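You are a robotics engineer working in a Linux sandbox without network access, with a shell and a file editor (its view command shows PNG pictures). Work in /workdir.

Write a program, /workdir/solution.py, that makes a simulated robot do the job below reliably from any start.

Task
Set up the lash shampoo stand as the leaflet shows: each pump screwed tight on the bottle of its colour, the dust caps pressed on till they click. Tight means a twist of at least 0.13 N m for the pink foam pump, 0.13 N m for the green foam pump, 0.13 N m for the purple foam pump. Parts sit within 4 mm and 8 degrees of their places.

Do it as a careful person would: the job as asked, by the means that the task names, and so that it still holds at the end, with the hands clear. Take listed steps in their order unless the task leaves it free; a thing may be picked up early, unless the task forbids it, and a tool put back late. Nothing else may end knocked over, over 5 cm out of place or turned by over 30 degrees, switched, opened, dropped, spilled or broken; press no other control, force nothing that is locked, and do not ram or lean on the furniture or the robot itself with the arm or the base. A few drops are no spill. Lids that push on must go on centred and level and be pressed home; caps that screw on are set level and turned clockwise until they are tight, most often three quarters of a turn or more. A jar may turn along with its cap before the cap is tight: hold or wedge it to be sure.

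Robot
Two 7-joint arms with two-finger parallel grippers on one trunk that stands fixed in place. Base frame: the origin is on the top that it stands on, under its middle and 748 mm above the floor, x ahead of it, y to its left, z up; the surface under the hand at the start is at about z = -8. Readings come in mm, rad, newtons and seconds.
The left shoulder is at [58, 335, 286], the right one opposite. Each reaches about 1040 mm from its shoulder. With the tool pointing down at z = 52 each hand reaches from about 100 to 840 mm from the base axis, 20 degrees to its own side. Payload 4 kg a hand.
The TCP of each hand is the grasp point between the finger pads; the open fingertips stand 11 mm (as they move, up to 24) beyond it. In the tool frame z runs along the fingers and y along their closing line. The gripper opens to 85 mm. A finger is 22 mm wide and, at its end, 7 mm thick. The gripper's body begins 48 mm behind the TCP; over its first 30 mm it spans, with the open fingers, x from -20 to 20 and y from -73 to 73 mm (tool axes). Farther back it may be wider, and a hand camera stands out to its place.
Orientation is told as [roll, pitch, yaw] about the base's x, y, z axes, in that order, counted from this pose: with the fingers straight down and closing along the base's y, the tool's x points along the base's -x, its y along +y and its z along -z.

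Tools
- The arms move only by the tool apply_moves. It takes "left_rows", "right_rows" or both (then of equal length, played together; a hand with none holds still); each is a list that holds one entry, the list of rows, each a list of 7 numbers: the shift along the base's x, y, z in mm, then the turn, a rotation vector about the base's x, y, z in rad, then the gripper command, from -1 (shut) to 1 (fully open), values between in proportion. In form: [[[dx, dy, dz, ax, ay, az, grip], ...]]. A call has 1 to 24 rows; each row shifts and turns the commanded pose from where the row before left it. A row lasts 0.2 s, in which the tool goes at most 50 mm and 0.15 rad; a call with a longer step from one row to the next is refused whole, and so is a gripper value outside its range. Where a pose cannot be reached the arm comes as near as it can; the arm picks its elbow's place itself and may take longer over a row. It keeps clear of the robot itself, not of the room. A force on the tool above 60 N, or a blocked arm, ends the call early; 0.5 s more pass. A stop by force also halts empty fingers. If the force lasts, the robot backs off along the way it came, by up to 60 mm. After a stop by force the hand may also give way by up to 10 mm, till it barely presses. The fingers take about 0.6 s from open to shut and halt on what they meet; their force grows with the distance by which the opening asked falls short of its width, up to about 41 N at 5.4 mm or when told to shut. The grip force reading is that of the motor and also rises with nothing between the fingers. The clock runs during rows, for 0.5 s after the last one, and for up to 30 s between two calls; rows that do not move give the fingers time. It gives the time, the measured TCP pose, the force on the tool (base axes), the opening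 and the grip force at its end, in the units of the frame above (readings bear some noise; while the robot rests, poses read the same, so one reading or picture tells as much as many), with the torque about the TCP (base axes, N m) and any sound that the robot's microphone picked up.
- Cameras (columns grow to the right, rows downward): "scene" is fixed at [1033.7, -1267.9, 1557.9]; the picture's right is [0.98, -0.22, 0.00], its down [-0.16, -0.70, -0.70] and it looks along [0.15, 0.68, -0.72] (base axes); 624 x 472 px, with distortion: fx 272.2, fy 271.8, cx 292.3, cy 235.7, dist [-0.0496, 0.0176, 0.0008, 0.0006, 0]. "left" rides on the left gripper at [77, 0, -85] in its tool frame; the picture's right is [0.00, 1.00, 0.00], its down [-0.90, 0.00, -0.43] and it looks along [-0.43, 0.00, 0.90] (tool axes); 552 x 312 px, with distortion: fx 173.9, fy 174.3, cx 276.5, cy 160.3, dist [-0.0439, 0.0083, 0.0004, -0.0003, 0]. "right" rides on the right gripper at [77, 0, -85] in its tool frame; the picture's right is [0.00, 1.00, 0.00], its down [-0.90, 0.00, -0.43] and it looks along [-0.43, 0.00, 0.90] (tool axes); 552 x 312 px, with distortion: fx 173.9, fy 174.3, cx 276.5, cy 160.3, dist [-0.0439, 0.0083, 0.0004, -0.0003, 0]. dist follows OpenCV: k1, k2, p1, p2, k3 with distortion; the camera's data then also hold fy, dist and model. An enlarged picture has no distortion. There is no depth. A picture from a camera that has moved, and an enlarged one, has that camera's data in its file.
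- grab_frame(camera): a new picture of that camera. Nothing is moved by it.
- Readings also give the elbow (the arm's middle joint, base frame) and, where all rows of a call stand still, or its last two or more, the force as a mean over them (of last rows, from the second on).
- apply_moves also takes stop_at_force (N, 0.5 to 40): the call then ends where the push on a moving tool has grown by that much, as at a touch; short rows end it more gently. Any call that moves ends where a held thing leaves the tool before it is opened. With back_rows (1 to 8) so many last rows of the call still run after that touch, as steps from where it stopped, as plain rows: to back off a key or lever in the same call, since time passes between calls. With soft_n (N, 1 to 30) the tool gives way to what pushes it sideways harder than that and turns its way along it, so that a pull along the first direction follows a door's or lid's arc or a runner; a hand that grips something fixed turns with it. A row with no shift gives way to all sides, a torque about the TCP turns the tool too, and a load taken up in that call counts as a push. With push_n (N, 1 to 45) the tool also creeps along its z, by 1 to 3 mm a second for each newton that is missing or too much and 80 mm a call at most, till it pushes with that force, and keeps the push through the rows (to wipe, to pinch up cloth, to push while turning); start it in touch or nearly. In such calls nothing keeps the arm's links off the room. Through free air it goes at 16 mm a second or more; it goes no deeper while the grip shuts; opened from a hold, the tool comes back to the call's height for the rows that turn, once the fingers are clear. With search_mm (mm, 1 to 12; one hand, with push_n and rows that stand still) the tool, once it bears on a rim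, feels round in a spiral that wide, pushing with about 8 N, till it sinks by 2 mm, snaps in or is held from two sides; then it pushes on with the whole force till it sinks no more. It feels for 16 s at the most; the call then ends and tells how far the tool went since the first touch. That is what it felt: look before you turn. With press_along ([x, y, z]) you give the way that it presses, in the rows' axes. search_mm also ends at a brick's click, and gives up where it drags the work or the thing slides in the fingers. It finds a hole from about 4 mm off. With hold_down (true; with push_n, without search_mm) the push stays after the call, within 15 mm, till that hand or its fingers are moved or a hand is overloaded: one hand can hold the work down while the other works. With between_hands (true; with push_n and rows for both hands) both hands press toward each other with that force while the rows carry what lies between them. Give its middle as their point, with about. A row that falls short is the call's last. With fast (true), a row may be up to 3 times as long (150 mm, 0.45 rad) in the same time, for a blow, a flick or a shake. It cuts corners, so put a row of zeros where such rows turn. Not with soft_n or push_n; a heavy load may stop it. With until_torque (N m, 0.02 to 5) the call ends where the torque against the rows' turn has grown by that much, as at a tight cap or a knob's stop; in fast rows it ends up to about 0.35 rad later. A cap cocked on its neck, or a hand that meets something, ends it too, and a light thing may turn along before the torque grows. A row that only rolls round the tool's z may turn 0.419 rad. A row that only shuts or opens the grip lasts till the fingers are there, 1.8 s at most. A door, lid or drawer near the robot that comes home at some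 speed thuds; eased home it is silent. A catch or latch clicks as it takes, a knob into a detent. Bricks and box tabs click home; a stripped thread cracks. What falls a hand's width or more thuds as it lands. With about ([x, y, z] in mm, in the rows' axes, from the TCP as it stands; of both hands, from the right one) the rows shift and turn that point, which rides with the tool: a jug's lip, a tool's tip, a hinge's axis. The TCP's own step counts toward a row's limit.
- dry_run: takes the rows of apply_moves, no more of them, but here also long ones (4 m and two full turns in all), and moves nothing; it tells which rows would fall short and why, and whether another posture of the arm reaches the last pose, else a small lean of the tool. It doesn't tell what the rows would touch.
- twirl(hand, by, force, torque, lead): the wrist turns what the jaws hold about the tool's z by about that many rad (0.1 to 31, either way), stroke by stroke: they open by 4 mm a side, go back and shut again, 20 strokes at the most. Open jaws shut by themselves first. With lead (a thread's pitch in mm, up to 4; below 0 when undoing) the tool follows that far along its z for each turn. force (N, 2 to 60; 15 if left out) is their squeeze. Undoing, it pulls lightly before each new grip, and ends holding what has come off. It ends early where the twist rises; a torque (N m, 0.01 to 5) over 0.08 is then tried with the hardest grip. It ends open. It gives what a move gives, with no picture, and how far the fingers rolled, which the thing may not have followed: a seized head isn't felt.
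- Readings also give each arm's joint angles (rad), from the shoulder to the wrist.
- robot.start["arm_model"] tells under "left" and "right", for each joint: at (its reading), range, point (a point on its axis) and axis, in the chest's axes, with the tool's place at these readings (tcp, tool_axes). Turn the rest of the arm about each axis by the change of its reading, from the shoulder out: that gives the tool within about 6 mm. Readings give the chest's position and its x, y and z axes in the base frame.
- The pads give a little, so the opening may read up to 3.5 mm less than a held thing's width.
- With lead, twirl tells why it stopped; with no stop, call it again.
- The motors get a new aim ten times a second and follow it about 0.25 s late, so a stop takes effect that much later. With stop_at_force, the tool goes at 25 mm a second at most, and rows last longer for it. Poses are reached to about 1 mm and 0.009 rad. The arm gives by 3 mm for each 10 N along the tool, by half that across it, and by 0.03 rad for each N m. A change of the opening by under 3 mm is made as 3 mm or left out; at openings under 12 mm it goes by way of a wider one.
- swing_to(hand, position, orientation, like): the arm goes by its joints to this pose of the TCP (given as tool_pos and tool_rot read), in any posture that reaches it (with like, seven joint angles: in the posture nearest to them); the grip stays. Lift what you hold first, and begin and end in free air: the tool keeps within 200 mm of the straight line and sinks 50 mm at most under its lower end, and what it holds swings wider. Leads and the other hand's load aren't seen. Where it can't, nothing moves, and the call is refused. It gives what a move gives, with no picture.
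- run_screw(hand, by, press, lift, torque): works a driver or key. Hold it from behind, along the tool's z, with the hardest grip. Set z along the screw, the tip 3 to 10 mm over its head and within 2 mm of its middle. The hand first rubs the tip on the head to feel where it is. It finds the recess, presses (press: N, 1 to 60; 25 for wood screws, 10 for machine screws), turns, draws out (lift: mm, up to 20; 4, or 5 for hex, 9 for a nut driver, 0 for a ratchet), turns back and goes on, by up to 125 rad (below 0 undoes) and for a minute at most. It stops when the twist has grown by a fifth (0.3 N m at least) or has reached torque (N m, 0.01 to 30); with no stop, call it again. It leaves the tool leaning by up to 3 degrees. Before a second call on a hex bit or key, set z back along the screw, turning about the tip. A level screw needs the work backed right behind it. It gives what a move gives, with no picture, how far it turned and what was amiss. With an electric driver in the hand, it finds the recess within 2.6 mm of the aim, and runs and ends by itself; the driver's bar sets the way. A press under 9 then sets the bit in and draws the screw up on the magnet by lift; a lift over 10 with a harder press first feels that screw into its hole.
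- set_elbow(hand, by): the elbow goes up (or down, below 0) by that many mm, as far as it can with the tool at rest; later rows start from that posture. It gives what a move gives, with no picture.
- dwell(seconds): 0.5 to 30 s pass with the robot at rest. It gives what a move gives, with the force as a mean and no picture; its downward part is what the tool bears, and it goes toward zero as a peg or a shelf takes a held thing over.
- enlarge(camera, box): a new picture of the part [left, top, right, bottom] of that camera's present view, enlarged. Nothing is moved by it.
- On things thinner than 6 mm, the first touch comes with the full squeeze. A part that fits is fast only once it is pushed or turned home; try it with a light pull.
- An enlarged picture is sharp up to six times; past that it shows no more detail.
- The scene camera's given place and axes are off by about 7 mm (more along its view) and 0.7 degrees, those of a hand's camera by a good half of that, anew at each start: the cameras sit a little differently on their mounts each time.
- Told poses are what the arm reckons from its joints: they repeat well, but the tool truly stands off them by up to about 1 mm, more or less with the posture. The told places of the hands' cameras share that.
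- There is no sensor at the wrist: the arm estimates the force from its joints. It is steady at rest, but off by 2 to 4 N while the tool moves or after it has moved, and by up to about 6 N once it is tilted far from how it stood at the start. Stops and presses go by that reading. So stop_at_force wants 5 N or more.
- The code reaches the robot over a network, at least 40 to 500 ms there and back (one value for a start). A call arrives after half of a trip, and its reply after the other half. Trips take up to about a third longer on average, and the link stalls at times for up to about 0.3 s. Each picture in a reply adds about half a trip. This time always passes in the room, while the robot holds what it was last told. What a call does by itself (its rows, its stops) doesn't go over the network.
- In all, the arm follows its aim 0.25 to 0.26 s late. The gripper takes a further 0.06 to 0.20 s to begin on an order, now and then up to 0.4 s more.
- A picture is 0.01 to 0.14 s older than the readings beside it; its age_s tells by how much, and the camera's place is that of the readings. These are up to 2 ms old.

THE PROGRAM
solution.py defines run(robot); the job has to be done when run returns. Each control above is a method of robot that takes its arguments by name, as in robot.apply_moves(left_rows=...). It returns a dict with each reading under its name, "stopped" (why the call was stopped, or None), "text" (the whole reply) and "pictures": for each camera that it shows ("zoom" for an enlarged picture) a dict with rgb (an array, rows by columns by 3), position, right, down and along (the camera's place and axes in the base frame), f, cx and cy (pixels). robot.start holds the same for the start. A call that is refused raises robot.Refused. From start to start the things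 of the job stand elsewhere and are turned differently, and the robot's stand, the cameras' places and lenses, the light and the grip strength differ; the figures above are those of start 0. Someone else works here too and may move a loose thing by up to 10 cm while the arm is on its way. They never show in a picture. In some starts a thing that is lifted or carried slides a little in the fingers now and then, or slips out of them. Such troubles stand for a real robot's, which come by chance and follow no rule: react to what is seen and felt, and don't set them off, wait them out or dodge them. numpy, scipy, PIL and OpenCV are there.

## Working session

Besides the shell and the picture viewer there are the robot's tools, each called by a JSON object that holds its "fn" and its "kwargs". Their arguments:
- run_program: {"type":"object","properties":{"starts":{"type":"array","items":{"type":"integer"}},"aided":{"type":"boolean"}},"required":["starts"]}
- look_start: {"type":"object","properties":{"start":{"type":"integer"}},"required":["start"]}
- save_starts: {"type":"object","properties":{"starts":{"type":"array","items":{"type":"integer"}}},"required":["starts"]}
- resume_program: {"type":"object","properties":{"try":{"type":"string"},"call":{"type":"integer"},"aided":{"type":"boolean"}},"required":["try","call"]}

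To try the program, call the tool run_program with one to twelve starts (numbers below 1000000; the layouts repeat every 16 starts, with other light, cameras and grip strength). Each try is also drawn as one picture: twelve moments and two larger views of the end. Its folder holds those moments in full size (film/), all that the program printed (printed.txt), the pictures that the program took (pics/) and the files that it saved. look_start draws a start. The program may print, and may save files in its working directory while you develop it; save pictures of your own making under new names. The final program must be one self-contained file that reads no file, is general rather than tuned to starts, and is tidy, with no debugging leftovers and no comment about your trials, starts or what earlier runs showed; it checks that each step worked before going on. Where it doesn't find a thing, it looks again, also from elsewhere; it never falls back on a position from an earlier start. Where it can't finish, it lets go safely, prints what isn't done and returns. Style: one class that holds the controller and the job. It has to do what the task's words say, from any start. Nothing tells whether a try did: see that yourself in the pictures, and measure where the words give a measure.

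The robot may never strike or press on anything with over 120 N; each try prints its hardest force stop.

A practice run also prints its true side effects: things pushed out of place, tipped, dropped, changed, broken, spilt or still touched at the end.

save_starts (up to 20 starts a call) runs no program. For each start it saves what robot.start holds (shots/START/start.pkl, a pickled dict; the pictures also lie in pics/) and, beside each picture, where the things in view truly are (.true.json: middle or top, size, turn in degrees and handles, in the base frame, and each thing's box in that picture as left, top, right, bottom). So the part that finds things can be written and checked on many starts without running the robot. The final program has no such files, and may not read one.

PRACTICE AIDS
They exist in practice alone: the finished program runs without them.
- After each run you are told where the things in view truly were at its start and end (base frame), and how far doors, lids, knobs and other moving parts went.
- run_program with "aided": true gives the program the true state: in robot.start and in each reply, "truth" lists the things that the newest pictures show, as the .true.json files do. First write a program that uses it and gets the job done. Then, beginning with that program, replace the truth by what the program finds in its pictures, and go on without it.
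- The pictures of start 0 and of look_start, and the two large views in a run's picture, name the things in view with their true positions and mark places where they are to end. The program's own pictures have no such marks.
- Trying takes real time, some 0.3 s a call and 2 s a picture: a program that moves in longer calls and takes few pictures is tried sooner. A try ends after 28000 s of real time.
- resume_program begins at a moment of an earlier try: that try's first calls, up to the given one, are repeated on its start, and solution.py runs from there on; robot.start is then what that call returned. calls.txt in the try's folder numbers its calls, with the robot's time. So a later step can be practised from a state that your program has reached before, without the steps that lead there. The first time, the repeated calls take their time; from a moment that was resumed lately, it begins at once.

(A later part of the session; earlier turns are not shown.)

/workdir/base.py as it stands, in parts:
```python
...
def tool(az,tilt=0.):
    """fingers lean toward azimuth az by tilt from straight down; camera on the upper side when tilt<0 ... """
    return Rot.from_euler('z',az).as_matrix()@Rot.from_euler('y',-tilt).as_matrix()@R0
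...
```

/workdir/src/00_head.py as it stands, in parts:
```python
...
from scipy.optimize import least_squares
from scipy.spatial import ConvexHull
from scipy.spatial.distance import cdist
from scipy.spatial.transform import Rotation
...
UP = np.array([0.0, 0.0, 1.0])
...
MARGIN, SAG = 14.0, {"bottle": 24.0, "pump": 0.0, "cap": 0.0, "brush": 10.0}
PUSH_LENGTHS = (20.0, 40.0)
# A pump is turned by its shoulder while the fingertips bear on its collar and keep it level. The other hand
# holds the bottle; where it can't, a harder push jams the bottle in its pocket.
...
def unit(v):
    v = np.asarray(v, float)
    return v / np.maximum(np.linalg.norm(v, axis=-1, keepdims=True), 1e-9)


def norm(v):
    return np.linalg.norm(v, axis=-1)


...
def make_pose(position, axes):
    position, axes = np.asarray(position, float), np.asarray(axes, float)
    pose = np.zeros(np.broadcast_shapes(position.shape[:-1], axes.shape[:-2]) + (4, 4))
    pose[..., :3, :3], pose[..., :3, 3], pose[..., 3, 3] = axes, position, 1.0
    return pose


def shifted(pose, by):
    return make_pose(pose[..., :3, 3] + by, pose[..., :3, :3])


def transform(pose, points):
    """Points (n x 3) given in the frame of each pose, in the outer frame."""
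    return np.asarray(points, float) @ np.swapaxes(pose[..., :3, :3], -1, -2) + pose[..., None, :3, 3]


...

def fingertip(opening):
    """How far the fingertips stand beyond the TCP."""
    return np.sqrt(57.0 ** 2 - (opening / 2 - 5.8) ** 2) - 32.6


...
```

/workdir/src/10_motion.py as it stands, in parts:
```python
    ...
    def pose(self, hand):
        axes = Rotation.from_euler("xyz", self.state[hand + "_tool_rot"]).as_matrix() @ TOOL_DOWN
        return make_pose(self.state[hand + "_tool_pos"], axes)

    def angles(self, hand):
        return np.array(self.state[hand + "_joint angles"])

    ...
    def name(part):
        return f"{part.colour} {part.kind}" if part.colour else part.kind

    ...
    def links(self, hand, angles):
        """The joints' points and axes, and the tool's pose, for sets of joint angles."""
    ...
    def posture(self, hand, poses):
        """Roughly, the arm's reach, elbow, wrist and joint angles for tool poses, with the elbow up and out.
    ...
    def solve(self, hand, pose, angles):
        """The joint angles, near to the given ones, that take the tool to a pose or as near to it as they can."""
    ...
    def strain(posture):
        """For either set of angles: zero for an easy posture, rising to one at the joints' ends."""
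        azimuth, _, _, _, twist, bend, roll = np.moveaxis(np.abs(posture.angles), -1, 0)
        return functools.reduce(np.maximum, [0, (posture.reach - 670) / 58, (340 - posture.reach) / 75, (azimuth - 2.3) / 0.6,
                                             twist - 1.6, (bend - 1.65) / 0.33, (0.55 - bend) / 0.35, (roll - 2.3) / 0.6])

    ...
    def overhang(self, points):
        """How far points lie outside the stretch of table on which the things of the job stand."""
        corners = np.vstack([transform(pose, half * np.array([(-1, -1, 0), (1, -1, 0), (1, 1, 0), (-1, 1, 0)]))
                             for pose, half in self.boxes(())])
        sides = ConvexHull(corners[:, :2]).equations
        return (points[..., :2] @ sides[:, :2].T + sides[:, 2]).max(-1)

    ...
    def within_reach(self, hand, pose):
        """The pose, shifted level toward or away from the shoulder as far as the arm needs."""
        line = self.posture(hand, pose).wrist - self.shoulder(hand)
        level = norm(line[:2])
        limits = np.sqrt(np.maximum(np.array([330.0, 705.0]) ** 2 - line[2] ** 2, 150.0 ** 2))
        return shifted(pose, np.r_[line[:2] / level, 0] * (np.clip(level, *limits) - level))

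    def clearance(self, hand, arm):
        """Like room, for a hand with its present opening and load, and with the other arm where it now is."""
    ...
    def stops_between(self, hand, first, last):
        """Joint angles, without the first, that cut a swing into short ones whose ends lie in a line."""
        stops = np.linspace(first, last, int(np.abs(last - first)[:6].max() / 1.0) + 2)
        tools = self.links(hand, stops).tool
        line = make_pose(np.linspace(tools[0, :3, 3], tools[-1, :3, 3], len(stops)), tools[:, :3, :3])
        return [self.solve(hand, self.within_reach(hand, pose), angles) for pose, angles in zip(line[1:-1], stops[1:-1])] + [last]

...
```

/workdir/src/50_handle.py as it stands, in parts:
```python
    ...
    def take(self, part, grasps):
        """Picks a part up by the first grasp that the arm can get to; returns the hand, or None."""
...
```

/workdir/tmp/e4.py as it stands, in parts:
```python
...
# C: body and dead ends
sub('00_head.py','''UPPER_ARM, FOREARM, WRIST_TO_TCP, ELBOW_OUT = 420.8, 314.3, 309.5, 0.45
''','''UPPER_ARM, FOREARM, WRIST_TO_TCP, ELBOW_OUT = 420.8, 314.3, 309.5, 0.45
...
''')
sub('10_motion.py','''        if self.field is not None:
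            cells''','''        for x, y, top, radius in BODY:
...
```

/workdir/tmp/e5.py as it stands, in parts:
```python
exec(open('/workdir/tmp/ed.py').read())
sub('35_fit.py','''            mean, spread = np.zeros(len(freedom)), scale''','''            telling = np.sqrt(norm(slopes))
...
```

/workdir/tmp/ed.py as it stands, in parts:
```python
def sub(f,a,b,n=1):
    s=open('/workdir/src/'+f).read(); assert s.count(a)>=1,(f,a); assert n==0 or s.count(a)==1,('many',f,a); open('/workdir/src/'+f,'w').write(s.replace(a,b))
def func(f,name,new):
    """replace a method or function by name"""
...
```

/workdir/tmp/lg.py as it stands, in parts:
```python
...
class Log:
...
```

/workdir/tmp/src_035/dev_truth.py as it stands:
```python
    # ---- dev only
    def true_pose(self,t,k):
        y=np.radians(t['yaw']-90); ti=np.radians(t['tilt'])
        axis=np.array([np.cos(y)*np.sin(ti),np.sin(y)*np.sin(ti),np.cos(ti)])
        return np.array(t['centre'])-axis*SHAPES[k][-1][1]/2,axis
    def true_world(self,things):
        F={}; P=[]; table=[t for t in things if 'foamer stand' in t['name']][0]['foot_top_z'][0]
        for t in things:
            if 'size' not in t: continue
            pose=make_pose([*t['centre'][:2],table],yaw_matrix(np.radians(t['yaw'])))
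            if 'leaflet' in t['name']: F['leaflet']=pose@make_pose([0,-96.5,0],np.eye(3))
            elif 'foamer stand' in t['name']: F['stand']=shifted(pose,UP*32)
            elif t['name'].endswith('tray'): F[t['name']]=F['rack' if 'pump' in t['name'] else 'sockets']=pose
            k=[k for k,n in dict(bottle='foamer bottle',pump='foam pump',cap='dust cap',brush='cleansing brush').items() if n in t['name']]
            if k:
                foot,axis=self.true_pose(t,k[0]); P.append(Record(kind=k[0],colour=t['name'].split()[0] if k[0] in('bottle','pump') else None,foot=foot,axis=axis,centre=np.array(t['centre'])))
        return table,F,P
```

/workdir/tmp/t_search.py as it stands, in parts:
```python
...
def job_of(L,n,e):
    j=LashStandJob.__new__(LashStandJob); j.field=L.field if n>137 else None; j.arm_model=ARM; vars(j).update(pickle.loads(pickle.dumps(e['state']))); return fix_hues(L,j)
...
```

```bash
cd /workdir; cat src/dev_log.py; cat tmp/ed.py tmp/lg.py tmp/l.sh; cat tmp/t_search.py | head -70; cat tmp/t_plan.py; nproc; ls runs | tail -40
```

```text
# ---- dev only: logging wrapper
import pickle, time, copy, os
np.set_printoptions(precision=1, suppress=True, linewidth=220)
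cv2.setNumThreads(1)
Base = LashStandJob
class LashStandJob(Base):
    dropped = set(); dice = np.random.default_rng()
    n = 0; depth = 0; truth = {}; log = None; pics = 0
    def say(self, *a):
        print(f"[{self.n} {self.state['t']:.0f}s cpu{time.process_time():.0f}]" + " " * self.depth, *a, flush=True)
    def __init__(self, robot):
        if RESUME: robot.start.setdefault('arm_model', pickle.load(open('/workdir/shots/0/start.pkl', 'rb'))['arm_model'])
        super().__init__(robot)
    def snapshot(self, field=False):
        return {k: ({a: b for a, b in v.items() if a not in ('pictures', 'arm_model')} if k == 'state' else v) for k, v in vars(self).items() if k not in ('robot', 'log', 'depth') and (field or k != 'field')}
    def dump(self, tag, **data):
        if self.log is None: self.log = open('log.pkl', 'wb')
        pickle.dump((tag, self.n, data), self.log); self.log.flush()
    def call(self, control, **a):
        if DROPS and control == 'swing_to' and self.held[a['hand']] and id(self.held[a['hand']].part) not in self.dropped and self.dice.random() < DROPS:
            h = a['hand']; self.dropped.add(id(self.held[h].part)); q = self.angles(h); q = q + self.dice.uniform(0.05, 1) * (np.array(a['like']) - q); p = self.links(h, q).tool
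            self.call('swing_to', hand=h, position=p[:3, 3].tolist(), like=q.tolist(), orientation=Rotation.from_matrix(p[:3, :3] @ TOOL_DOWN).as_euler("xyz").tolist())
            pp = self.pose(h) @ self.held[h].in_hand; self.say('FORCED DROP', self.name(self.held[h].part), self.middle(self.held[h].part.kind, pp), pp[:3, 2])
            o = self.opening[h]; self.opening[h] = 70; self.call('apply_moves', **self.rows(h, np.zeros((5, 6)))); self.opening[h] = o
            return self.call('apply_moves', **self.rows(h, np.zeros((1, 6))))
        self.n += 1
        try: r = super().call(control, **a)
        except self.robot.Refused as e:
            self.say('   REFUSED', control, np.array(a.get('position', 0)), np.array(a.get('like', 0)), str(e)[:300]); self.dump('refused', state=self.snapshot(), a=a); raise
        if control == 'swing_to' and np.abs(self.angles(a['hand']) - a['like']).max() > 0.12: self.say('   posture off', np.round(self.angles(a['hand']) - a['like'], 2).tolist(), np.array(a['like']))
        for t in r.get('truth') or []:
            if 'size' in t and control == 'enlarge': self.seen.append(t)
        extra = [l.split(';')[0].replace('the force on the tool changed by as much as was asked', 'F')[:150] for l in r['text'].split('\n') if l.startswith(('heard', 'stopped')) or 'short' in l]
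        if extra:
            h = a.get('hand') or ('left' if 'left_rows' in a else 'right')
            self.say('   !', extra, r.get(h + '_tool_pos'), r.get(h + '_contact_force'))
        return r
    seen = []
    def can_follow(self, hand, path):
        real = self.robot; got = []
        self.robot = Record(Refused=real.Refused, dry_run=lambda **a: got.append(real.dry_run(**a)) or got[-1])
        try: ok = super().can_follow(hand, path)
        finally: self.robot = real
        self.n += 1
        if not ok:
            self.say('   dry run refused', hand, path[-1][:3, 3], got[0]['text'][:330].replace('\n', ' ') if got else 'REFUSED')
            self.dump('dry', state=self.snapshot(), hand=hand, path=path, text=got[0]['text'] if got else '')
        return ok
    def picture(self, hand, box):
        self.seen = []
        v = super().picture(hand, box); self.pics += 1; v.id = self.n
        self.dump('view', id=v.id, truth=self.seen, load=v.load, jpg=cv2.imencode('.jpg', v.rgb, [cv2.IMWRITE_JPEG_QUALITY, 97, cv2.IMWRITE_JPEG_SAMPLING_FACTOR, cv2.IMWRITE_JPEG_SAMPLING_FACTOR_444])[1],
                  **{k: getattr(v, k) for k in ('hand', 'f', 'told', 'tool', 'centre', 'opening')})
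        return v
    def err(self, kind, pose, colour=None):
        n = dict(bottle='foamer bottle', pump='foam pump', cap='dust cap', brush='cleansing brush', stand='foamer stand')[kind]
        c = pose[:3, 3] + pose[:3, 2] * (SHAPES[kind][-1][1] / 2 if kind in SHAPES else -16)
        T = [t for t in self.seen if n in t['name'] and (not colour or colour in t['name'])]
        if not T: return ''
        t = min(T, key=lambda t: norm(c - t['centre']))
        return f"err {c - t['centre']} tilt {np.degrees(np.arccos(np.clip(pose[2, 2], -1, 1))):.0f}/{t['tilt']} yaw {t['yaw']}"
    def fit(self, *a, **k):
        r = super().fit(*a, **k); self.last_fit = r; self.scores.append(r[1]); return r
    scores = []
    def recognise(self, part, pose, views, size=4.0):
        self.dump('recognise', state=self.snapshot(), part=[p is part for p in self.parts].index(True), pose=pose, views=[v.id for v in views], size=size)
        s = super().recognise(part, pose, views, size); p = self.last_fit[0]; ok = s > SEEN
        if ok: p = self.part_pose(part)
        self.say('recognise', self.name(part), size, [v.id for v in views], ok, f'{s:.2f} col {self.likeness(part, p, views):.2f} std {self.steadiness(part, p):.2f}', self.middle(part.kind, p), 'moved', self.middle(part.kind, p) - self.middle(part.kind, pose), self.err(part.kind, p, part.colour))
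        return s
    def confirm(self, part, hand):
        st = pickle.dumps(self.snapshot()); a = part.seen_at
        try: return super().confirm(part, hand)
        finally:
            self.dump('confirm', state=pickle.loads(st), hand=hand, views=[self.n]); p, s = self.last_fit
            self.say('confirm', f'{s:.2f}', 'moved', self.middle(part.kind, p) - a, self.err(part.kind, p, part.colour))
    def search(self, part, views, rests, near, reach=1200):
        self.dump('search', state=self.snapshot(), part=[p is part for p in self.parts].index(True), views=[v.id for v in views], rests=rests, near=near, reach=reach)
        r = super().search(part, views, rests, near, reach)
        self.say('search', self.name(part), len(views), [(round(float(s), 2), self.middle(part.kind, p).round().tolist(), round(float(p[2, 2]), 1)) for p, s in r[:4]], 'TRUE', [(t['centre'], t['tilt']) for t in self.seen if part.kind in t['name'] and 'tray' not in t['name'] and (part.colour or '') in t['name']]); return r
    def check_hold(self, hand):
        self.scores = []; st = pickle.dumps(self.snapshot()); r = super().check_hold(hand); h = self.held[hand]
        self.dump('hold', state=pickle.loads(st), hand=hand, after=h.in_hand, views=[self.n])
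        self.say('hold', f'slid {r:.1f} scores {self.scores[0]:.2f} {max(self.scores):.2f} w {self.state[hand + "_opening"]}', self.err(h.part.kind, self.pose(hand) @ h.in_hand, h.part.colour)); return r
    def check_stand(self, hand):
        self.scores = []; st = pickle.dumps(self.snapshot()); r = super().check_stand(hand)
        self.dump('stand', state=pickle.loads(st), hand=hand, after=self.fixed['stand'], views=[self.n])
        self.say('stand', f'moved {r:.1f} score {self.scores[0]:.2f}' + ' DOUBT' * int(self.stand_in_doubt), self.err('stand', self.fixed['stand'])); return r
    def roll(self, hand, angle, pace, **k):
        p = self.pose(hand); r = super().roll(hand, angle, pace, **k); self.twists.append(r[hand + '_moment'][2])
        if 'until_torque' in k: self.say('stroke', hand, f'{turn_between(p, self.pose(hand)):.2f}/{angle:.2f}', self.pose(hand)[:3, 3], 'w', r[hand + '_opening'], r[hand + '_contact_force'], 'Mz', r[hand + '_moment'][2])
        return r
    twists = []
    def felt_twist(self, hand, **k):
        self.twists = []; r = super().felt_twist(hand, **k); self.say('twist', k, self.twists, f'{r:.2f}'); return r
    def team_up(self, pump):
        self.dump('team', state=self.snapshot()); t = super().team_up(pump); self.say('team', t.hand, len(t.arc), f'c{t.cost:.1f}', t.grasp and vars(t.grasp.grip)); return t
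    def way_out(self, part, g):
        r = super().way_out(part, g)
        self.say('grasp %s st%d sl%d side%d d%d c%.1f' % (g.grip.hand, g.grip.station, round(np.degrees(g.grip.slant)), g.grip.side, g.grip.depth, g.cost), None if r is None else r[-1]); return r
    def set_jaws(self, hand, opening):
        r = super().set_jaws(hand, opening)
        if (r > opening + 1 or opening < 15) and abs(r - 29.2) > 0.7: self.say('jaws', round(float(opening), 1), r, self.state[hand + '_grasp_force'])
        return r
    def go(self, hand, goal, then=()):
        r = super().go(hand, goal, then)
        if not r: self.say('   no way', hand, self.pose(hand)[:3, 3], goal[:3, 3]); self.dump('noway', state=self.snapshot(), hand=hand, goal=goal, then=then)
        return r
    def attempt(self, step, *a):
        global LIMIT; LIMIT -= 1
        if LIMIT < 0: raise KeyboardInterrupt
        self.dump('attempt', state=self.snapshot()); self.say('==', step.__name__, *[self.name(x) if isinstance(x, Record) else x for x in a])
        return super().attempt(step, *a)
    def get_bearings(self):
        if RESUME:
            f = open(f'/workdir/runs/{RESUME[0]}/log.pkl', 'rb'); state = self.state
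            while True:
                tag, n, data = pickle.load(f)
                if tag == 'field': self.field = data['field']; self.field.distance = self.field.distance.astype(np.float32)
                if 'state' in data and n == RESUME[1]: break
            vars(self).update(data['state']); self.state.update(state); return
        super().get_bearings()
        if self.field: self.dump('field', field=Record(origin=self.field.origin, cell=self.field.cell, distance=np.clip(np.rint(self.field.distance), -100, 127).astype(np.int8)))
        self.say('table', round(self.table, 1), {k: (p[:2, 3].round().tolist(), round(np.degrees(np.arctan2(p[1, 0], p[0, 0])))) for k, p in self.fixed.items()})
def _trace(name):
    inner = getattr(LashStandJob, name)
    def traced(self, *a, **k):
        self.say(name, *[self.name(x) if isinstance(x, Record) else x for x in a if isinstance(x, (Record, str))]); self.depth += 1
        try: return inner(self, *a, **k)
        finally: self.depth -= 1
    traced.__name__ = name; setattr(LashStandJob, name, traced)
for _n in 'locate nudge set_down carry insert let_go screw press_home back_off survey_table review'.split(): _trace(_n)
def run(robot):
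    import resource, traceback, sys
    with open('log.txt', 'w') as f, contextlib.redirect_stdout(f):
        try: LashStandJob(robot).run()
        except KeyboardInterrupt: print('limit')
        except Exception: traceback.print_exc(file=f); print('CRASH')
    L = open('log.txt').read().split('\n')
    print(L[-2], 'setbacks', sum('Setback' in l for l in L), 'MB', resource.getrusage(resource.RUSAGE_SELF).ru_maxrss // 1024)
RESUME = None; LIMIT = 1000; DROPS = 0
def sub(f,a,b,n=1):
    s=open('/workdir/src/'+f).read(); assert s.count(a)>=1,(f,a); assert n==0 or s.count(a)==1,('many',f,a); open('/workdir/src/'+f,'w').write(s.replace(a,b))
def func(f,name,new):
    """replace a method or function by name"""
    import re
    s=open('/workdir/src/'+f).read()
    m=re.search(r'^( *)(@[\w.]+\n *)?def '+name+r'\(',s,re.M); assert m,name
    ind=m.group(1); body=s.index('\n',m.end())
    e=re.search(r'\n\n+(?= {0,%d}[^ \n])|\n*\Z'%len(ind),s[body:])
    open('/workdir/src/'+f,'w').write(s[:m.start()]+new.strip('\n')+s[body+e.start():] if new else s[:m.start()]+s[body+e.end():])
exec(open('/workdir/tmp/data.py').read())
class Log:
    def __init__(s,run):
        s.ev=[]; f=open(f'/workdir/runs/{run}/log.pkl','rb'); s.field=None; s.raw={}; s.cache={}
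        while True:
            try: e=pickle.load(f)
            except (EOFError,pickle.UnpicklingError): break
            if e[0]=='view': s.raw[e[2]['id']]=e[2]
            elif e[0]=='field': s.field=e[2]['field']; s.field.distance=s.field.distance.astype(np.float32)
            else: s.ev.append(e)
    def event(s,n,tag=None,k=0):
        E=[e for e in s.ev if (tag is None or e[0]==tag)]; m=min(E,key=lambda e:abs(e[1]-n))[1]
        return [e for e in E if e[1]==m][k][2]
    def job(s,n,tag=None,k=0):
        j=LashStandJob.__new__(LashStandJob); j.field=s.field; j.arm_model=ARM; vars(j).update(pickle.loads(pickle.dumps(s.event(n,tag,k)['state']))); return j
    def view(s,i):
        if i not in s.cache:
            d=dict(s.raw[i]); v=Record(**d); v.rgb=cv2.imdecode(d['jpg'],1); j=s.job(i); j.held={h:None for h in HANDS}; j.prepare(v); v.load=d['load']; s.cache[i]=v
        return s.cache[i]
    def show(s,i,z=1,tag=None):
        v=s.view(i); j=s.job(i,tag); im=cv2.resize(bgr(v),None,fx=z,fy=z,interpolation=cv2.INTER_CUBIC)
        for p in j.parts:
            if p.foot is not None: draw(j,v,p.kind,j.part_pose(p),[p],im,z)
        h=j.held[v.hand]
        if h: draw(j,v,h.part.kind,v.tool@h.in_hand,['load'],im,z)
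        cv2.putText(im,str(i),(3,14),0,.5,(0,0,255),1); return im
def plan_view(j,z=3):
    H=(j.field.distance<0).sum(2).T*8.
    im=cv2.applyColorMap(np.uint8(np.clip(H*.85,0,255)),cv2.COLORMAP_TURBO); im[H==0]=0; im=cv2.resize(im,None,fx=z,fy=z,interpolation=0)
    px=lambda q:((q[...,:2]-j.field.origin[:2]+4)/8*z).astype(np.int32)
    for pose,half in j.boxes([]):
        q=transform(pose,np.array([(-1,-1,1),(1,-1,1),(1,1,1),(-1,1,1)])*half); cv2.polylines(im,[px(q)],True,(255,255,255),1)
    for p in j.parts:
        if p.foot is not None:
            for s in placed(j.part_pose(p),part_spheres(p.kind)): cv2.circle(im,tuple(int(v) for v in px(s)),int(s[3]/8*z),dict(pink=(180,120,255),green=(0,255,0),purple=(255,0,160)).get(p.colour,(200,200,200)),-1)
    return im
#!/bin/bash
# l.sh run from to [width]
awk -v a=$2 -v b=$3 '{ if (match($0,/^\[[0-9]+/)) n=substr($0,2,RLENGTH-1)+0; if (n>=a && n<=b) print }' /workdir/runs/$1/log.txt | sed -E 's/^\[([0-9]+) [0-9]+s cpu[0-9]+\]/\1/; s/\.0([],])/\1/g' | cut -c1-${4:-260}
exec(open('/workdir/tmp/lg.py').read())
NAMES=dict(bottle='foamer bottle', pump='foam pump', cap='dust cap', brush='cleansing brush')
def truth(L,ids,part):
    T={}
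    for i in ids:
        for t in L.raw[i]['truth']:
            if NAMES[part.kind] in t['name'] and (not part.colour or part.colour in t['name']): T[tuple(np.round(np.array(t['centre'])/8))]=t
    return list(T.values())
def judge(part,pose,T):
    c=pose[:3,3]+pose[:3,2]*SHAPES[part.kind][-1][1]/2
    if not T: return 999
    t=min(T,key=lambda t:norm(c-t['centre'])); tilt=np.degrees(np.arccos(np.clip(pose[2,2],-1,1)))
    dt=abs(tilt-t['tilt']); dt=min(dt,abs(180-tilt-t['tilt'])) if part.kind=='cap' else dt
    return norm(c-t['centre'])+dt/3
def fix_hues(L,j):
    if not getattr(j,'hues',None):
        if not hasattr(L,'hues'):
            k=L.job(0,'search'); n=min(e[1] for e in L.ev if e[0]=='search'); ids=[i for i in L.raw if i<=n][-10:]
            k.read_dots([L.view(i) for i in ids]); L.hues=k.hues
        j.hues=L.hues
    return j
def job_of(L,n,e):
    j=LashStandJob.__new__(LashStandJob); j.field=L.field if n>137 else None; j.arm_model=ARM; vars(j).update(pickle.loads(pickle.dumps(e['state']))); return fix_hues(L,j)
if __name__=='__main__':
  for run in sys.argv[1:]:
    L=Log(run)
    for tag,n,e in L.ev:
        if tag!='search' or n<137 and os.environ.get('LATE'): continue
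        j=job_of(L,n,e)
        part=j.parts[e['part']]
        if os.environ.get('KIND',part.kind)!=part.kind or (e['rests']==ODD_RESTS[part.kind] and not os.environ.get('ODD')): continue
        views=[L.view(i) for i in e['views']]; t=time.time(); r=j.search(part,views,e['rests'],e.get('near',part.seen_at),e.get('reach',1200)); T=truth(L,e['views'],part)
        print(run,n,j.name(part),len(views),len(e['rests']),f'{time.time()-t:.1f}s',' '.join(f'{s:.2f}/{judge(part,p,T):.0f}' for p,s in r[:5]),flush=True)
        if len(L.cache)>80: L.cache={}
exec(open('/workdir/tmp/t_field.py').read())
for r in RUNS2[int(sys.argv[1]):int(sys.argv[2])]:
    j=state(r); print(r)
    for kind in ('bottle','pump','cap','brush'):
        for p in [p for p in j.parts if p.kind==kind and p.foot is not None]:
            t=time.time(); seat=j.seat_for(p); G=j.grasps(p,seat); t1=time.time()-t
            d=lambda g:'%s st%d sl%d side%d d%d c%.1f'%(g.grip.hand,g.grip.station,round(np.degrees(g.grip.slant)),g.grip.side,g.grip.depth,g.cost)
            s='  %-14s %.1fs %s'%(j.name(p),t1,d(G[0]) if G else None)
            if not G or G[0].cost>8.5:
                t=time.time(); G=j.grasps(p); s+=' | any %.1fs %s'%(time.time()-t,d(G[0]) if G else None)
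                if G:
                    g=G[0]; j.held[g.grip.hand]=Record(part=p,width=g.grip.width,in_hand=np.linalg.inv(g.pose)@j.part_pose(p)); f=p.foot; p.foot=None
                    t=time.time(); R=j.rest_options(g.grip.hand,seat); s+=' rest %.1fs %d'%(time.time()-t,len(R))
                    if R:
                        a=p.axis; j.note(p,R[0]@j.held[g.grip.hand].in_hand); G2=j.grasps(p,seat); s+=' then '+(d(G2[0]) if G2 else 'None'); p.axis=a
                    p.foot=f; j.held[g.grip.hand]=None
            if G: t=time.time(); w=j.way_out(p,G[0]); s+=' out %.1fs %s'%(time.time()-t,None if w is None else w[-1].round())
            print(s); j.note_seated(p,seat)
2
030_start58
030_start59
031_start0
032_start50
033_start50
034_start65
034_start66
034_start67
034_start68
034_start69
034_start71
034_start72
034_start73
034_start79
035_start80
035_start81
035_start82
035_start84
035_start86
035_start88
035_start90
035_start92
035_start94
036_start100
036_start101
036_start102
036_start103
036_start104
036_start105
036_start106
036_start107
037_start101
037_start102
037_start107
037_start109
037_start110
037_start111
037_start112
038_start107
039_start107
```

```bash
cd /workdir; cp -r src tmp/src_039; cat tmp/data.py | head -40; cat tmp/t_hold.py; cat tmp/t_hold2.py; cat tmp/t_rec.py
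```

```text
import sys,json,pickle,time,glob,os
sys.path.insert(0,'/workdir')
FILES=[f for f in sorted(os.listdir('/workdir/src')) if f[0].isdigit()]
open('/workdir/tmp/built.py','w').write(''.join(open('/workdir/src/'+f).read() for f in FILES))
exec(compile(open('/workdir/tmp/built.py').read(),'/workdir/tmp/built.py','exec'))
exec('class LashStandJob(LashStandJob):\n'+open('/workdir/src/dev_truth.py').read())
from mont import mont
np.set_printoptions(precision=2,suppress=True,linewidth=200)
def load(path):
    D=pickle.load(open(path if path.endswith('.pkl') else f'/workdir/runs/{path}/data.pkl','rb'))
    for v in D['wide']+D['close']+D['stand']+[v for p in D['parts'] for v in p[3]]: v.rgb=cv2.imdecode(v.rgb,1); job(D).prepare(v)
    return D
bgr=lambda v:np.ascontiguousarray(v.rgb[...,::-1])

RUNS=['026_start0']+[f'027_start{i}' for i in range(17,29)]
def job(D):
    return LashStandJob(Record(start=dict(D['start'],pictures={},arm_model=ARM)))
def draw(j,v,kind,pose,skip=(),im=None,z=1):
    im=cv2.resize(bgr(v),None,fx=z,fy=z,interpolation=cv2.INTER_CUBIC) if im is None else im
    e=j.visible_edges(v,kind,pose,skip)
    for p in j.project(v,e[:,:3]): cv2.circle(im,tuple(np.rint(((p+.5)*z-.5)*16).astype(int)),10,(0,255,255),-1,cv2.LINE_AA,4)
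    return im
RUNS2=[f'028_start{i}' for i in (45,62,47,32,33,36,37,40,42)]
ARM=pickle.load(open('/workdir/shots/0/start.pkl','rb'))['arm_model']
src=open('/workdir/tmp/t_search.py').read(); exec(src[:src.index('if __name__')])
rng=np.random.default_rng(1); OUT=[]
for run in sys.argv[2:]:
    L=Log(run); cnt={}
    for tag,n,e in L.ev:
        if tag!='hold': continue
        for pert in (0,1):
            j=job_of(L,n,e); hand=e['hand']; held=j.held[hand]; kind=held.part.kind; v=L.view(e['views'][0]); tool=v.tool; ref=tool@e['after']
            T=truth(L,e['views'],held.part); e0=judge(held.part,ref,T)
            if pert:
                if e0>3: continue
                held.in_hand=np.linalg.inv(tool)@twisted(ref,np.r_[rng.uniform(-2,10)*UP-tool[:3,1]*0,rng.uniform(-.25,.25)*tool[:3,1]],tool[:3,3]+6*tool[:3,2]); held.in_hand[1,3]=0
            R=[]; f=j.fit; j.fit=lambda *a,**k: R.append(f(*a,**k)) or R[-1]; j.look=lambda *a: v; before=tool@held.in_hand
            j.check_hold(hand)
            OUT.append(dict(run=run,n=n,kind=kind,pert=pert,e0=e0,ref=ref,before=before,R=R,J=[judge(held.part,p,T) for p,s in R]))
        L.cache={}
pickle.dump(OUT,open(sys.argv[1],'wb'))
import pickle,numpy as np
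np.set_printoptions(precision=2,suppress=True,linewidth=220)
D=pickle.load(open('/workdir/tmp/h1.pkl','rb'))+pickle.load(open('/workdir/tmp/h2.pkl','rb'))
N=np.linalg.norm
for kind in('bottle','pump','cap','brush'):
  for pert in(0,1):
    C=[d for d in D if d['kind']==kind and d['pert']==pert and d['e0']<=3]; A=[]
    for d in C:
        k=1+np.argmax([s for p,s in d['R'][1:]]); A.append([d['R'][0][1],d['R'][k][1],d['R'][k][1]-d['R'][0][1],N(d['R'][0][0][:3,3]-d['ref'][:3,3]),N(d['R'][k][0][:3,3]-d['ref'][:3,3])])
    A=np.array(A); print(kind,pert,len(A)); 
    for i,nm in enumerate(('kept','slid','gain','kept foot err','slid foot err')): print('   ',nm,np.percentile(A[:,i],(0,10,50,90,100)))
for d in D:
    if d['e0']>3 and d['e0']<100:
        k=1+np.argmax([s for p,s in d['R'][1:]]); print(d['run'],d['n'],d['kind'],f"kept {d['R'][0][1]:.2f}/{d['J'][0]:.0f} slid {d['R'][k][1]:.2f}/{d['J'][k]:.0f}")
src=open('/workdir/tmp/t_search.py').read(); exec(src[:src.index('if __name__')])
for run in sys.argv[1:]:
    L=Log(run); c=0
    for tag,n,e in L.ev:
        if tag!='recognise': continue
        if os.environ.get('KIND') and e['state']['parts'][e['part']].kind not in os.environ['KIND']: continue
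        j=job_of(L,n,e); part=j.parts[e['part']]
        views=[L.view(i) for i in e['views']]; got=[]
        cr=j.credit; j.credit=lambda part,pose,views: got.append((pose,j.likeness(part,pose,views),j.steadiness(part,pose))) or cr(part,pose,views)
        s=j.recognise(part,e['pose'],views,e['size']); pose,l,st=got[0]; err=judge(part,pose,truth(L,e['views'],part)); c+=1
        if (err<8 and (l*st<0.9 or s<0.27)) or (err>8 and s>0.15): print(run,n,j.name(part),e['size'],f's {s:.2f} like {l:.2f} steady {st:.2f} err {err:.0f} z {pose[2,2]:.2f} h {pose[2,3]-j.table:.0f} seat {part.seat is not None}',flush=True)
        if len(L.cache)>40: L.cache={}
    print(run,c)
```

```bash
cd /workdir; cat > tmp/e6.py <<'EOF'
exec(open('/workdir/tmp/ed.py').read())
sub('00_head.py','from scipy.spatial import ConvexHull\n','from scipy.sparse import coo_matrix, csgraph\nfrom scipy.spatial import ConvexHull, KDTree\n')
func('10_motion.py','route','''
    def hazard(self, hand, poses):
        """How bad it would be to lose the load at each pose: it falls far, or may leave the table."""
        load = self.load(hand)
        height = (transform(poses, load[:, :3])[..., 2] - load[:, 3]).min(-1) - self.table
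        return 0.4 + np.maximum(height, 0) / 70 + np.maximum(self.overhang(poses[..., :3, 3]) + 70, 0) / 30

    def low_ways(self, hand, joints, shortfall):
        """Corners, as joint angles, of the way that keeps a load lowest and over the table; first coarsely, then finely."""
        ends = self.links(hand, joints).tool[:, :3, 3]
        count = int(max(norm(ends[1] - ends[0]) / 20, np.abs(joints[1] - joints[0]).max() / 0.14)) + 3
        postures, aside = np.linspace(*joints, count), unit(np.cross(UP, ends[1] - ends[0]) + 1e-6)
        nodes = np.array(list(itertools.product(range(count), range(-7, 8), range(-5, 9))))
        places = np.linspace(*ends, count)[nodes[:, 0]] + nodes[:, 1:] @ [22 * aside, 20 * UP]
        arm = self.posture(hand, make_pose(places, self.links(hand, postures).tool[nodes[:, 0], :3, :3]))
        weights = (self.hazard(hand, arm.tool) + np.maximum(shortfall(self.clearance(hand, arm), places) + 2, 0) ** 2 / 4
                   + 30 * np.maximum(self.strain(arm).min(0) - 0.85, 0))
        a, b = KDTree(nodes).query_pairs(1.8, output_type="ndarray").T
        graph = coo_matrix(((norm(places[a] - places[b]) + 3) * (weights[a] + weights[b]), (a, b)), (len(nodes),) * 2)
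        first, *_, last = np.flatnonzero(~nodes[:, 1:].any(1))
        onward, way = csgraph.dijkstra(graph, False, last, return_predecessors=True)[1], [first]
        while onward[way[-1]] != last:
            way.append(onward[way[-1]])
        for spacing in (4, 2):
            yield [self.solve(hand, arm.tool[k], postures[nodes[k, 0]]) for k in way[2::spacing]]

    def high_ways(self, hand, joints):
        """Corners, as joint angles, of the straight way and of ever higher ones."""
        ends = self.links(hand, joints).tool
        yield []
        for lift, back in itertools.product((0, 30, 60, 120, 190, 270), (0, 70)):
            rises = ends[:, 2, 3].max() + lift - ends[:, 2, 3]
            corners = shifted(ends, np.outer(rises, UP) - back * ends[:, :3, 2] * (1, 1, 0))
            yield [self.solve(hand, self.within_reach(hand, corner), angles) for corner, rise, angles in zip(corners, rises, joints) if rise]

    def route(self, hand, goal, then):
        """The joint angles at the stops of a free way to a pose."""
        onward = self.posture(hand, np.array([goal, *then]))
        costs = self.strain(onward).max(1) ** 2 + 0.05 * np.abs(onward.angles[:, 0] - self.angles(hand)).max(1)
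        joints = np.array([self.angles(hand), self.solve(hand, goal, onward.angles[costs.argmin(), 0])])
        ends = self.links(hand, joints).tool[:, :3, 3]
        if norm(ends[1] - goal[:3, 3]) > 3:
            return None
        at_ends, best, best_cost = self.clearance(hand, self.links(hand, joints)) - 1.5, None, np.inf

        def shortfall(gaps, places):
            return np.minimum((at_ends + cdist(places, ends) / 5).min(1), MARGIN - 1.5) - gaps

        ways = itertools.chain(self.low_ways(hand, joints, shortfall) if self.held[hand] else (), self.high_ways(hand, joints))
        for rank, corners in enumerate(ways):
            if rank / 3 >= best_cost:
                break
            stops = [joints[0]]
            for corner in (*corners, joints[1]):
                stops += self.stops_between(hand, stops[-1], corner) if norm(corner - stops[-1]) > 0 else []
            arm = self.links(hand, np.vstack([joints[0]] + [np.linspace(a, b, int(norm(b - a) / 0.03) + 3) for a, b in zip(stops, stops[1:])]))
            gaps, path = self.clearance(hand, arm), arm.tool[:, :3, 3]
            cost = rank / 3 + max(shortfall(gaps, path).max(), 0)
            if self.held[hand]:
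                cost += self.hazard(hand, arm.tool[1:]) @ norm(np.diff(path, axis=0)) / 100
            if gaps.min() >= min(4, *at_ends) and cost < best_cost:
                best, best_cost = stops[1:], cost
        return best
''')
EOF
python3 tmp/e6.py
cat > tmp/t_route.py <<'EOF'
src=open('/workdir/tmp/t_search.py').read(); exec(src[:src.index('if __name__')])
for run in sys.argv[1:]:
    L=Log(run); H=[(n,e) for tag,n,e in L.ev if tag=='hold']
    for (n,e),(n2,e2) in zip(H,H[1:]):
        hand=e['hand']
        if e2['hand']!=hand: continue
        j=job_of(L,n,e); k=job_of(L,n2,e2)
        if j.name(j.held[hand].part)!=k.name(k.held[hand].part) or n2-n>25: continue
        goal=k.pose(hand)
        if norm(goal[:3,3]-j.pose(hand)[:3,3])<30: continue
        out=[]
        for low in (1,0):
            if not low: j.low_ways=lambda *a:()
            t=time.time(); S=j.route(hand,goal,[]); t=time.time()-t
            if S is None: out.append('None'); continue
            S=[j.angles(hand)]+S
            arm=j.links(hand,np.vstack([np.linspace(a,b,20) for a,b in zip(S,S[1:])])); P=arm.tool[:,:3,3]; d=norm(np.diff(P,axis=0))
            load=j.load(hand); h=(transform(arm.tool,load[:,:3])[...,2]-load[:,3]).min(-1)-j.table
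            out.append(f'{t:.1f}s stops {len(S)-1:2d} len {d.sum():4.0f} h mean {h[1:]@d/d.sum():3.0f} max {h.max():3.0f} over {j.overhang(P).max():4.0f} gap {j.clearance(hand,arm).min():3.0f}')
        print(run[4:],n,j.held[hand].part.kind.ljust(6),' | '.join(out),flush=True)
EOF
python3 tmp/t_route.py 037_start111 037_start101 037_start109
```

```text
start111 153 bottle 0.6s stops  7 len  275 h mean  56 max  88 over -114 gap  12 | 0.1s stops  2 len  266 h mean  70 max  70 over -114 gap  14
start111 623 bottle 0.7s stops 10 len  416 h mean  56 max  92 over  -99 gap  12 | 0.2s stops  4 len  615 h mean 170 max 225 over  -99 gap  14
start101 149 bottle 0.5s stops  5 len  299 h mean  74 max  88 over -132 gap  14 | 0.1s stops  2 len  314 h mean  70 max  71 over -112 gap  14
start101 189 bottle 0.7s stops  9 len  343 h mean  63 max  87 over  -27 gap  13 | 0.2s stops  1 len  341 h mean  61 max  69 over  -27 gap  12
start101 279 bottle 0.7s stops 10 len  407 h mean  62 max  88 over  -39 gap  12 | 0.1s stops  3 len  502 h mean 121 max 131 over  -35 gap   8
start101 320 pump   0.9s stops  6 len  324 h mean  44 max  90 over -145 gap  13 | 0.3s stops  2 len  312 h mean  85 max  90 over -149 gap  15
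start101 353 pump   0.7s stops  4 len  301 h mean 160 max 210 over -142 gap  15 | 0.3s stops  4 len  301 h mean 160 max 210 over -142 gap  15
start101 553 pump   0.5s stops  5 len   56 h mean  74 max  91 over  -81 gap  29 | 0.0s stops  1 len   76 h mean  63 max  91 over  -81 gap  21
start101 556 pump   0.3s stops  3 len   56 h mean  63 max  72 over  -82 gap  37 | 0.0s stops  2 len   70 h mean  60 max  72 over  -82 gap  36
start101 581 pump   1.1s stops 10 len  439 h mean  55 max 117 over  -91 gap  11 | 0.4s stops  3 len  422 h mean  78 max 117 over  -89 gap   9
start101 778 pump   0.6s stops  8 len  347 h mean  45 max  92 over  -51 gap  12 | 0.2s stops  2 len  308 h mean  90 max  93 over  -51 gap  11
start101 812 pump   0.7s stops  4 len  182 h mean 101 max 116 over -127 gap   6 | 0.2s stops  3 len  334 h mean 147 max 210 over -127 gap  14
start101 963 cap    0.4s stops  4 len  222 h mean  96 max 151 over  -50 gap  11 | 0.1s stops  2 len  278 h mean 132 max 149 over  -47 gap  14
start101 1031 cap    0.5s stops  3 len  372 h mean 156 max 179 over -122 gap  13 | 0.1s stops  3 len  372 h mean 156 max 179 over -122 gap  13
start101 1076 cap    0.8s stops 13 len  565 h mean  63 max 148 over  -33 gap  13 | 0.1s stops  2 len  526 h mean 139 max 148 over  -33 gap  13
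start101 1120 brush  0.7s stops  5 len  308 h mean  45 max  56 over -166 gap  11 | 0.2s stops  3 len  349 h mean  82 max  86 over -166 gap  11
start101 1164 brush  0.7s stops  3 len  395 h mean  84 max  89 over  -82 gap  13 | 0.2s stops  3 len  395 h mean  84 max  89 over  -82 gap  13
start109 154 bottle 0.5s stops  4 len  262 h mean  65 max  84 over  -52 gap  13 | 0.2s stops  1 len  257 h mean  62 max  69 over  -52 gap  12
start109 191 bottle 0.7s stops  6 len  391 h mean  61 max  88 over  -84 gap  13 | 0.1s stops  3 len  611 h mean 161 max 189 over  -82 gap  13
start109 233 bottle 0.6s stops  5 len  324 h mean  60 max  70 over  -51 gap  12 | 0.1s stops  1 len  330 h mean  62 max  70 over  -51 gap  13
start109 269 pump   1.0s stops  2 len  393 h mean  94 max 116 over  -47 gap   8 | 0.3s stops  2 len  393 h mean  94 max 116 over  -47 gap   8
start109 407 pump   0.6s stops  5 len  328 h mean  55 max  85 over  112 gap  15 | 0.1s stops  1 len  322 h mean  66 max  85 over  112 gap  30
start109 448 pump   0.6s stops  8 len  370 h mean  69 max 117 over -106 gap  11 | 0.2s stops  2 len  315 h mean 141 max 172 over  -91 gap  14
start109 452 pump   0.2s stops  3 len   98 h mean  71 max 116 over -167 gap -21 | 0.1s stops  2 len  160 h mean  90 max 116 over -131 gap -21
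start109 615 pump   0.7s stops  6 len   77 h mean  74 max  91 over -105 gap  28 | 0.1s stops  1 len   79 h mean  70 max  91 over -105 gap  28
start109 647 pump   0.9s stops  1 len  246 h mean 112 max 121 over  -43 gap  12 | 0.2s stops  1 len  246 h mean 112 max 121 over  -43 gap  12
start109 782 cap    0.4s stops  2 len  230 h mean 128 max 151 over  -52 gap  17 | 0.1s stops  2 len  230 h mean 128 max 151 over  -52 gap  17
start109 828 cap    0.5s stops  2 len  380 h mean 137 max 150 over  -32 gap  14 | 0.1s stops  2 len  380 h mean 137 max 150 over  -32 gap  14
start109 874 cap    0.6s stops 11 len  478 h mean  58 max 148 over  -32 gap  10 | 0.1s stops  2 len  512 h mean 139 max 149 over  -32 gap  13
start109 929 brush  0.8s stops 10 len  462 h mean  41 max  56 over -100 gap   9 | 0.1s stops  3 len  555 h mean 149 max 177 over  -96 gap  11
start109 965 brush  0.9s stops  6 len  424 h mean  39 max  56 over  -86 gap   5 | 0.2s stops  4 len  593 h mean 152 max 180 over  -86 gap  11
```

```bash
cd /workdir; cat > tmp/e7.py <<'EOF'
exec(open('/workdir/tmp/ed.py').read())
sub('10_motion.py','''        """How bad it would be to lose the load at each pose: it falls far, or may leave the table."""
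''','''        """How risky it is to carry the load at each pose: it may graze the table, fall far, or fall off the table."""
''')
sub('10_motion.py','return 0.4 + np.maximum(height, 0) / 70 +','return 0.9 + np.abs(height - CARRY_HEIGHT) / 70 +')
sub('00_head.py','PUSH_LENGTHS = (20.0, 40.0)\n','CARRY_HEIGHT, PUSH_LENGTHS = 40.0, (20.0, 40.0)\n')
sub('10_motion.py','''        while onward[way[-1]] != last:
            way.append(onward[way[-1]])
        for spacing in (4, 2):
            yield [self.solve(hand, arm.tool[k], postures[nodes[k, 0]]) for k in way[2::spacing]]
''','''        while way[-1] != last:
            way.append(onward[way[-1]])
        for leeway in (16.0, 9.0, 3.0):
            yield [self.solve(hand, arm.tool[k], postures[nodes[k, 0]]) for k in np.take(way, bends(places[way], leeway))]
''')
sub('10_motion.py','first coarsely, then finely','ever more exactly')
sub('10_motion.py','''        """Corners, as joint angles, of the straight way and of ever higher ones."""
        ends = self.links(hand, joints).tool
        yield []
''','''        """Corners, as joint angles, of ever higher ways."""
        ends = self.links(hand, joints).tool
''')
sub('10_motion.py','itertools.chain(self.low_ways','itertools.chain([[]], self.low_ways')
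sub('00_head.py','''def fingertip(opening):''','''def bends(points, leeway):
    """The indices of the inner points at which to cut a path into short pieces that are straight within a leeway."""
    aside = norm(np.cross(points - points[0], unit(points[-1] - points[0])))
    if aside.max() < leeway and len(points) < 8:
        return np.zeros(0, int)
    cut = aside.argmax() if aside.max() >= leeway else len(points) // 2
    return np.r_[bends(points[:cut + 1], leeway), cut, cut + bends(points[cut:], leeway)]


def fingertip(opening):''')
EOF
python3 tmp/e7.py; python3 tmp/t_route.py 037_start111 037_start101 037_start109 037_start110
```

```text
start111 153 bottle 0.6s stops  4 len  272 h mean  60 max  88 over -114 gap  12 | 0.1s stops  2 len  266 h mean  70 max  70 over -114 gap  14
start111 623 bottle 0.9s stops  7 len  428 h mean  55 max  92 over  -99 gap  12 | 0.2s stops  4 len  615 h mean 170 max 225 over  -99 gap  14
start101 149 bottle 0.6s stops  4 len  302 h mean  77 max  89 over -131 gap  14 | 0.2s stops  2 len  314 h mean  70 max  71 over -112 gap  14
start101 189 bottle 0.8s stops  6 len  347 h mean  63 max  87 over  -27 gap  13 | 0.2s stops  1 len  341 h mean  61 max  69 over  -27 gap  12
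start101 279 bottle 0.7s stops  9 len  430 h mean  62 max  88 over  -39 gap  13 | 0.2s stops  3 len  502 h mean 121 max 131 over  -35 gap   8
start101 320 pump   0.9s stops  6 len  313 h mean  46 max  90 over -145 gap  12 | 0.3s stops  2 len  312 h mean  85 max  90 over -149 gap  15
start101 353 pump   0.8s stops  4 len  301 h mean 160 max 210 over -142 gap  15 | 0.3s stops  4 len  301 h mean 160 max 210 over -142 gap  15
start101 553 pump   0.5s stops  1 len   76 h mean  63 max  91 over  -81 gap  21 | 0.0s stops  1 len   76 h mean  63 max  91 over  -81 gap  21
start101 556 pump   0.4s stops  2 len   70 h mean  60 max  72 over  -82 gap  36 | 0.1s stops  2 len   70 h mean  60 max  72 over  -82 gap  36
start101 581 pump   1.2s stops  3 len  422 h mean  78 max 117 over  -89 gap   9 | 0.5s stops  3 len  422 h mean  78 max 117 over  -89 gap   9
start101 778 pump   0.7s stops  6 len  344 h mean  51 max  92 over  -51 gap  12 | 0.2s stops  2 len  308 h mean  90 max  93 over  -51 gap  11
start101 812 pump   0.7s stops  3 len  334 h mean 147 max 210 over -127 gap  14 | 0.2s stops  3 len  334 h mean 147 max 210 over -127 gap  14
start101 963 cap    0.4s stops  5 len  238 h mean  97 max 160 over  -50 gap  14 | 0.1s stops  2 len  278 h mean 132 max 149 over  -47 gap  14
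start101 1031 cap    0.5s stops  7 len  342 h mean  72 max 148 over  -68 gap  11 | 0.2s stops  3 len  372 h mean 156 max 179 over -122 gap  13
start101 1076 cap    0.9s stops 13 len  589 h mean  65 max 147 over  -33 gap  12 | 0.1s stops  2 len  526 h mean 139 max 148 over  -33 gap  13
start101 1120 brush  0.7s stops  6 len  324 h mean  44 max  56 over -166 gap  11 | 0.2s stops  3 len  349 h mean  82 max  86 over -166 gap  11
start101 1164 brush  0.7s stops  4 len  321 h mean  54 max  56 over  -85 gap  13 | 0.2s stops  3 len  395 h mean  84 max  89 over  -82 gap  13
start109 154 bottle 0.5s stops  4 len  267 h mean  64 max  84 over  -52 gap  13 | 0.2s stops  1 len  257 h mean  62 max  69 over  -52 gap  12
start109 191 bottle 0.7s stops  6 len  407 h mean  59 max  84 over  -84 gap  13 | 0.1s stops  3 len  611 h mean 161 max 189 over  -82 gap  13
start109 233 bottle 0.7s stops  1 len  330 h mean  62 max  70 over  -51 gap  13 | 0.2s stops  1 len  330 h mean  62 max  70 over  -51 gap  13
start109 269 pump   1.0s stops  2 len  393 h mean  94 max 116 over  -47 gap   8 | 0.3s stops  2 len  393 h mean  94 max 116 over  -47 gap   8
start109 407 pump   0.8s stops  5 len  332 h mean  54 max  85 over  112 gap  13 | 0.1s stops  1 len  322 h mean  66 max  85 over  112 gap  30
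start109 448 pump   0.8s stops 12 len  377 h mean  70 max 117 over -106 gap  11 | 0.2s stops  2 len  315 h mean 141 max 172 over  -91 gap  14
start109 452 pump   0.2s stops  2 len   97 h mean  70 max 116 over -167 gap -21 | 0.1s stops  2 len  160 h mean  90 max 116 over -131 gap -21
start109 615 pump   0.8s stops  1 len   79 h mean  70 max  91 over -105 gap  28 | 0.1s stops  1 len   79 h mean  70 max  91 over -105 gap  28
start109 647 pump   1.0s stops  1 len  246 h mean 112 max 121 over  -43 gap  12 | 0.2s stops  1 len  246 h mean 112 max 121 over  -43 gap  12
start109 782 cap    0.4s stops  4 len  179 h mean 107 max 160 over  -52 gap  13 | 0.1s stops  2 len  230 h mean 128 max 151 over  -52 gap  17
start109 828 cap    0.6s stops 11 len  394 h mean  69 max 148 over  -32 gap  10 | 0.1s stops  2 len  380 h mean 137 max 150 over  -32 gap  14
start109 874 cap    0.7s stops 10 len  487 h mean  66 max 148 over  -32 gap  11 | 0.1s stops  2 len  512 h mean 139 max 149 over  -32 gap  13
start109 929 brush  0.8s stops  6 len  447 h mean  43 max  58 over -100 gap   7 | 0.1s stops  3 len  555 h mean 149 max 177 over  -96 gap  11
start109 965 brush  0.9s stops  9 len  445 h mean  47 max  56 over  -86 gap  11 | 0.2s stops  4 len  593 h mean 152 max 180 over  -86 gap  11
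start110 160 bottle 0.5s stops  4 len  235 h mean  65 max  84 over -145 gap  14 | 0.1s stops  2 len  245 h mean  70 max  72 over -145 gap  15
start110 204 bottle 0.4s stops  3 len  238 h mean  67 max  86 over -140 gap  14 | 0.1s stops  2 len  253 h mean  70 max  70 over -140 gap  14
start110 246 bottle 0.7s stops  7 len  414 h mean  58 max  86 over  -74 gap  14 | 0.1s stops  3 len  623 h mean 163 max 191 over  -69 gap  14
start110 284 pump   1.5s stops 13 len  641 h mean  69 max 118 over   76 gap  13 | 0.4s stops  2 len  598 h mean  90 max 118 over   76 gap  10
start110 445 pump   0.9s stops  3 len  452 h mean 133 max 175 over  -32 gap  13 | 0.3s stops  3 len  452 h mean 133 max 175 over  -32 gap  13
start110 576 pump   0.6s stops  3 len  254 h mean  89 max 104 over  -31 gap  15 | 0.2s stops  3 len  343 h mean 115 max 124 over  -31 gap  25
start110 581 pump   0.3s stops  2 len   69 h mean  61 max  73 over  -74 gap  38 | 0.0s stops  2 len   69 h mean  61 max  73 over  -74 gap  38
start110 606 pump   0.7s stops  4 len  407 h mean 151 max 194 over  -71 gap  15 | 0.2s stops  4 len  407 h mean 151 max 194 over  -71 gap  15
start110 755 cap    0.6s stops  1 len  284 h mean 109 max 149 over  -18 gap  12 | 0.2s stops  1 len  284 h mean 109 max 149 over  -18 gap  12
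start110 792 cap    0.4s stops  3 len  246 h mean  91 max 153 over  -97 gap  16 | 0.1s stops  2 len  302 h mean 132 max 150 over  -95 gap  16
start110 838 cap    0.7s stops 11 len  489 h mean  66 max 149 over  -61 gap  12 | 0.1s stops  1 len  434 h mean 104 max 149 over  -35 gap  11
start110 879 brush  1.1s stops  9 len  359 h mean  44 max  56 over  -85 gap  11 | 0.2s stops  3 len  518 h mean 145 max 176 over  -85 gap  11
start110 930 brush  0.5s stops  1 len  231 h mean  55 max  56 over -113 gap  13 | 0.1s stops  1 len  231 h mean  55 max  56 over -113 gap  13
```

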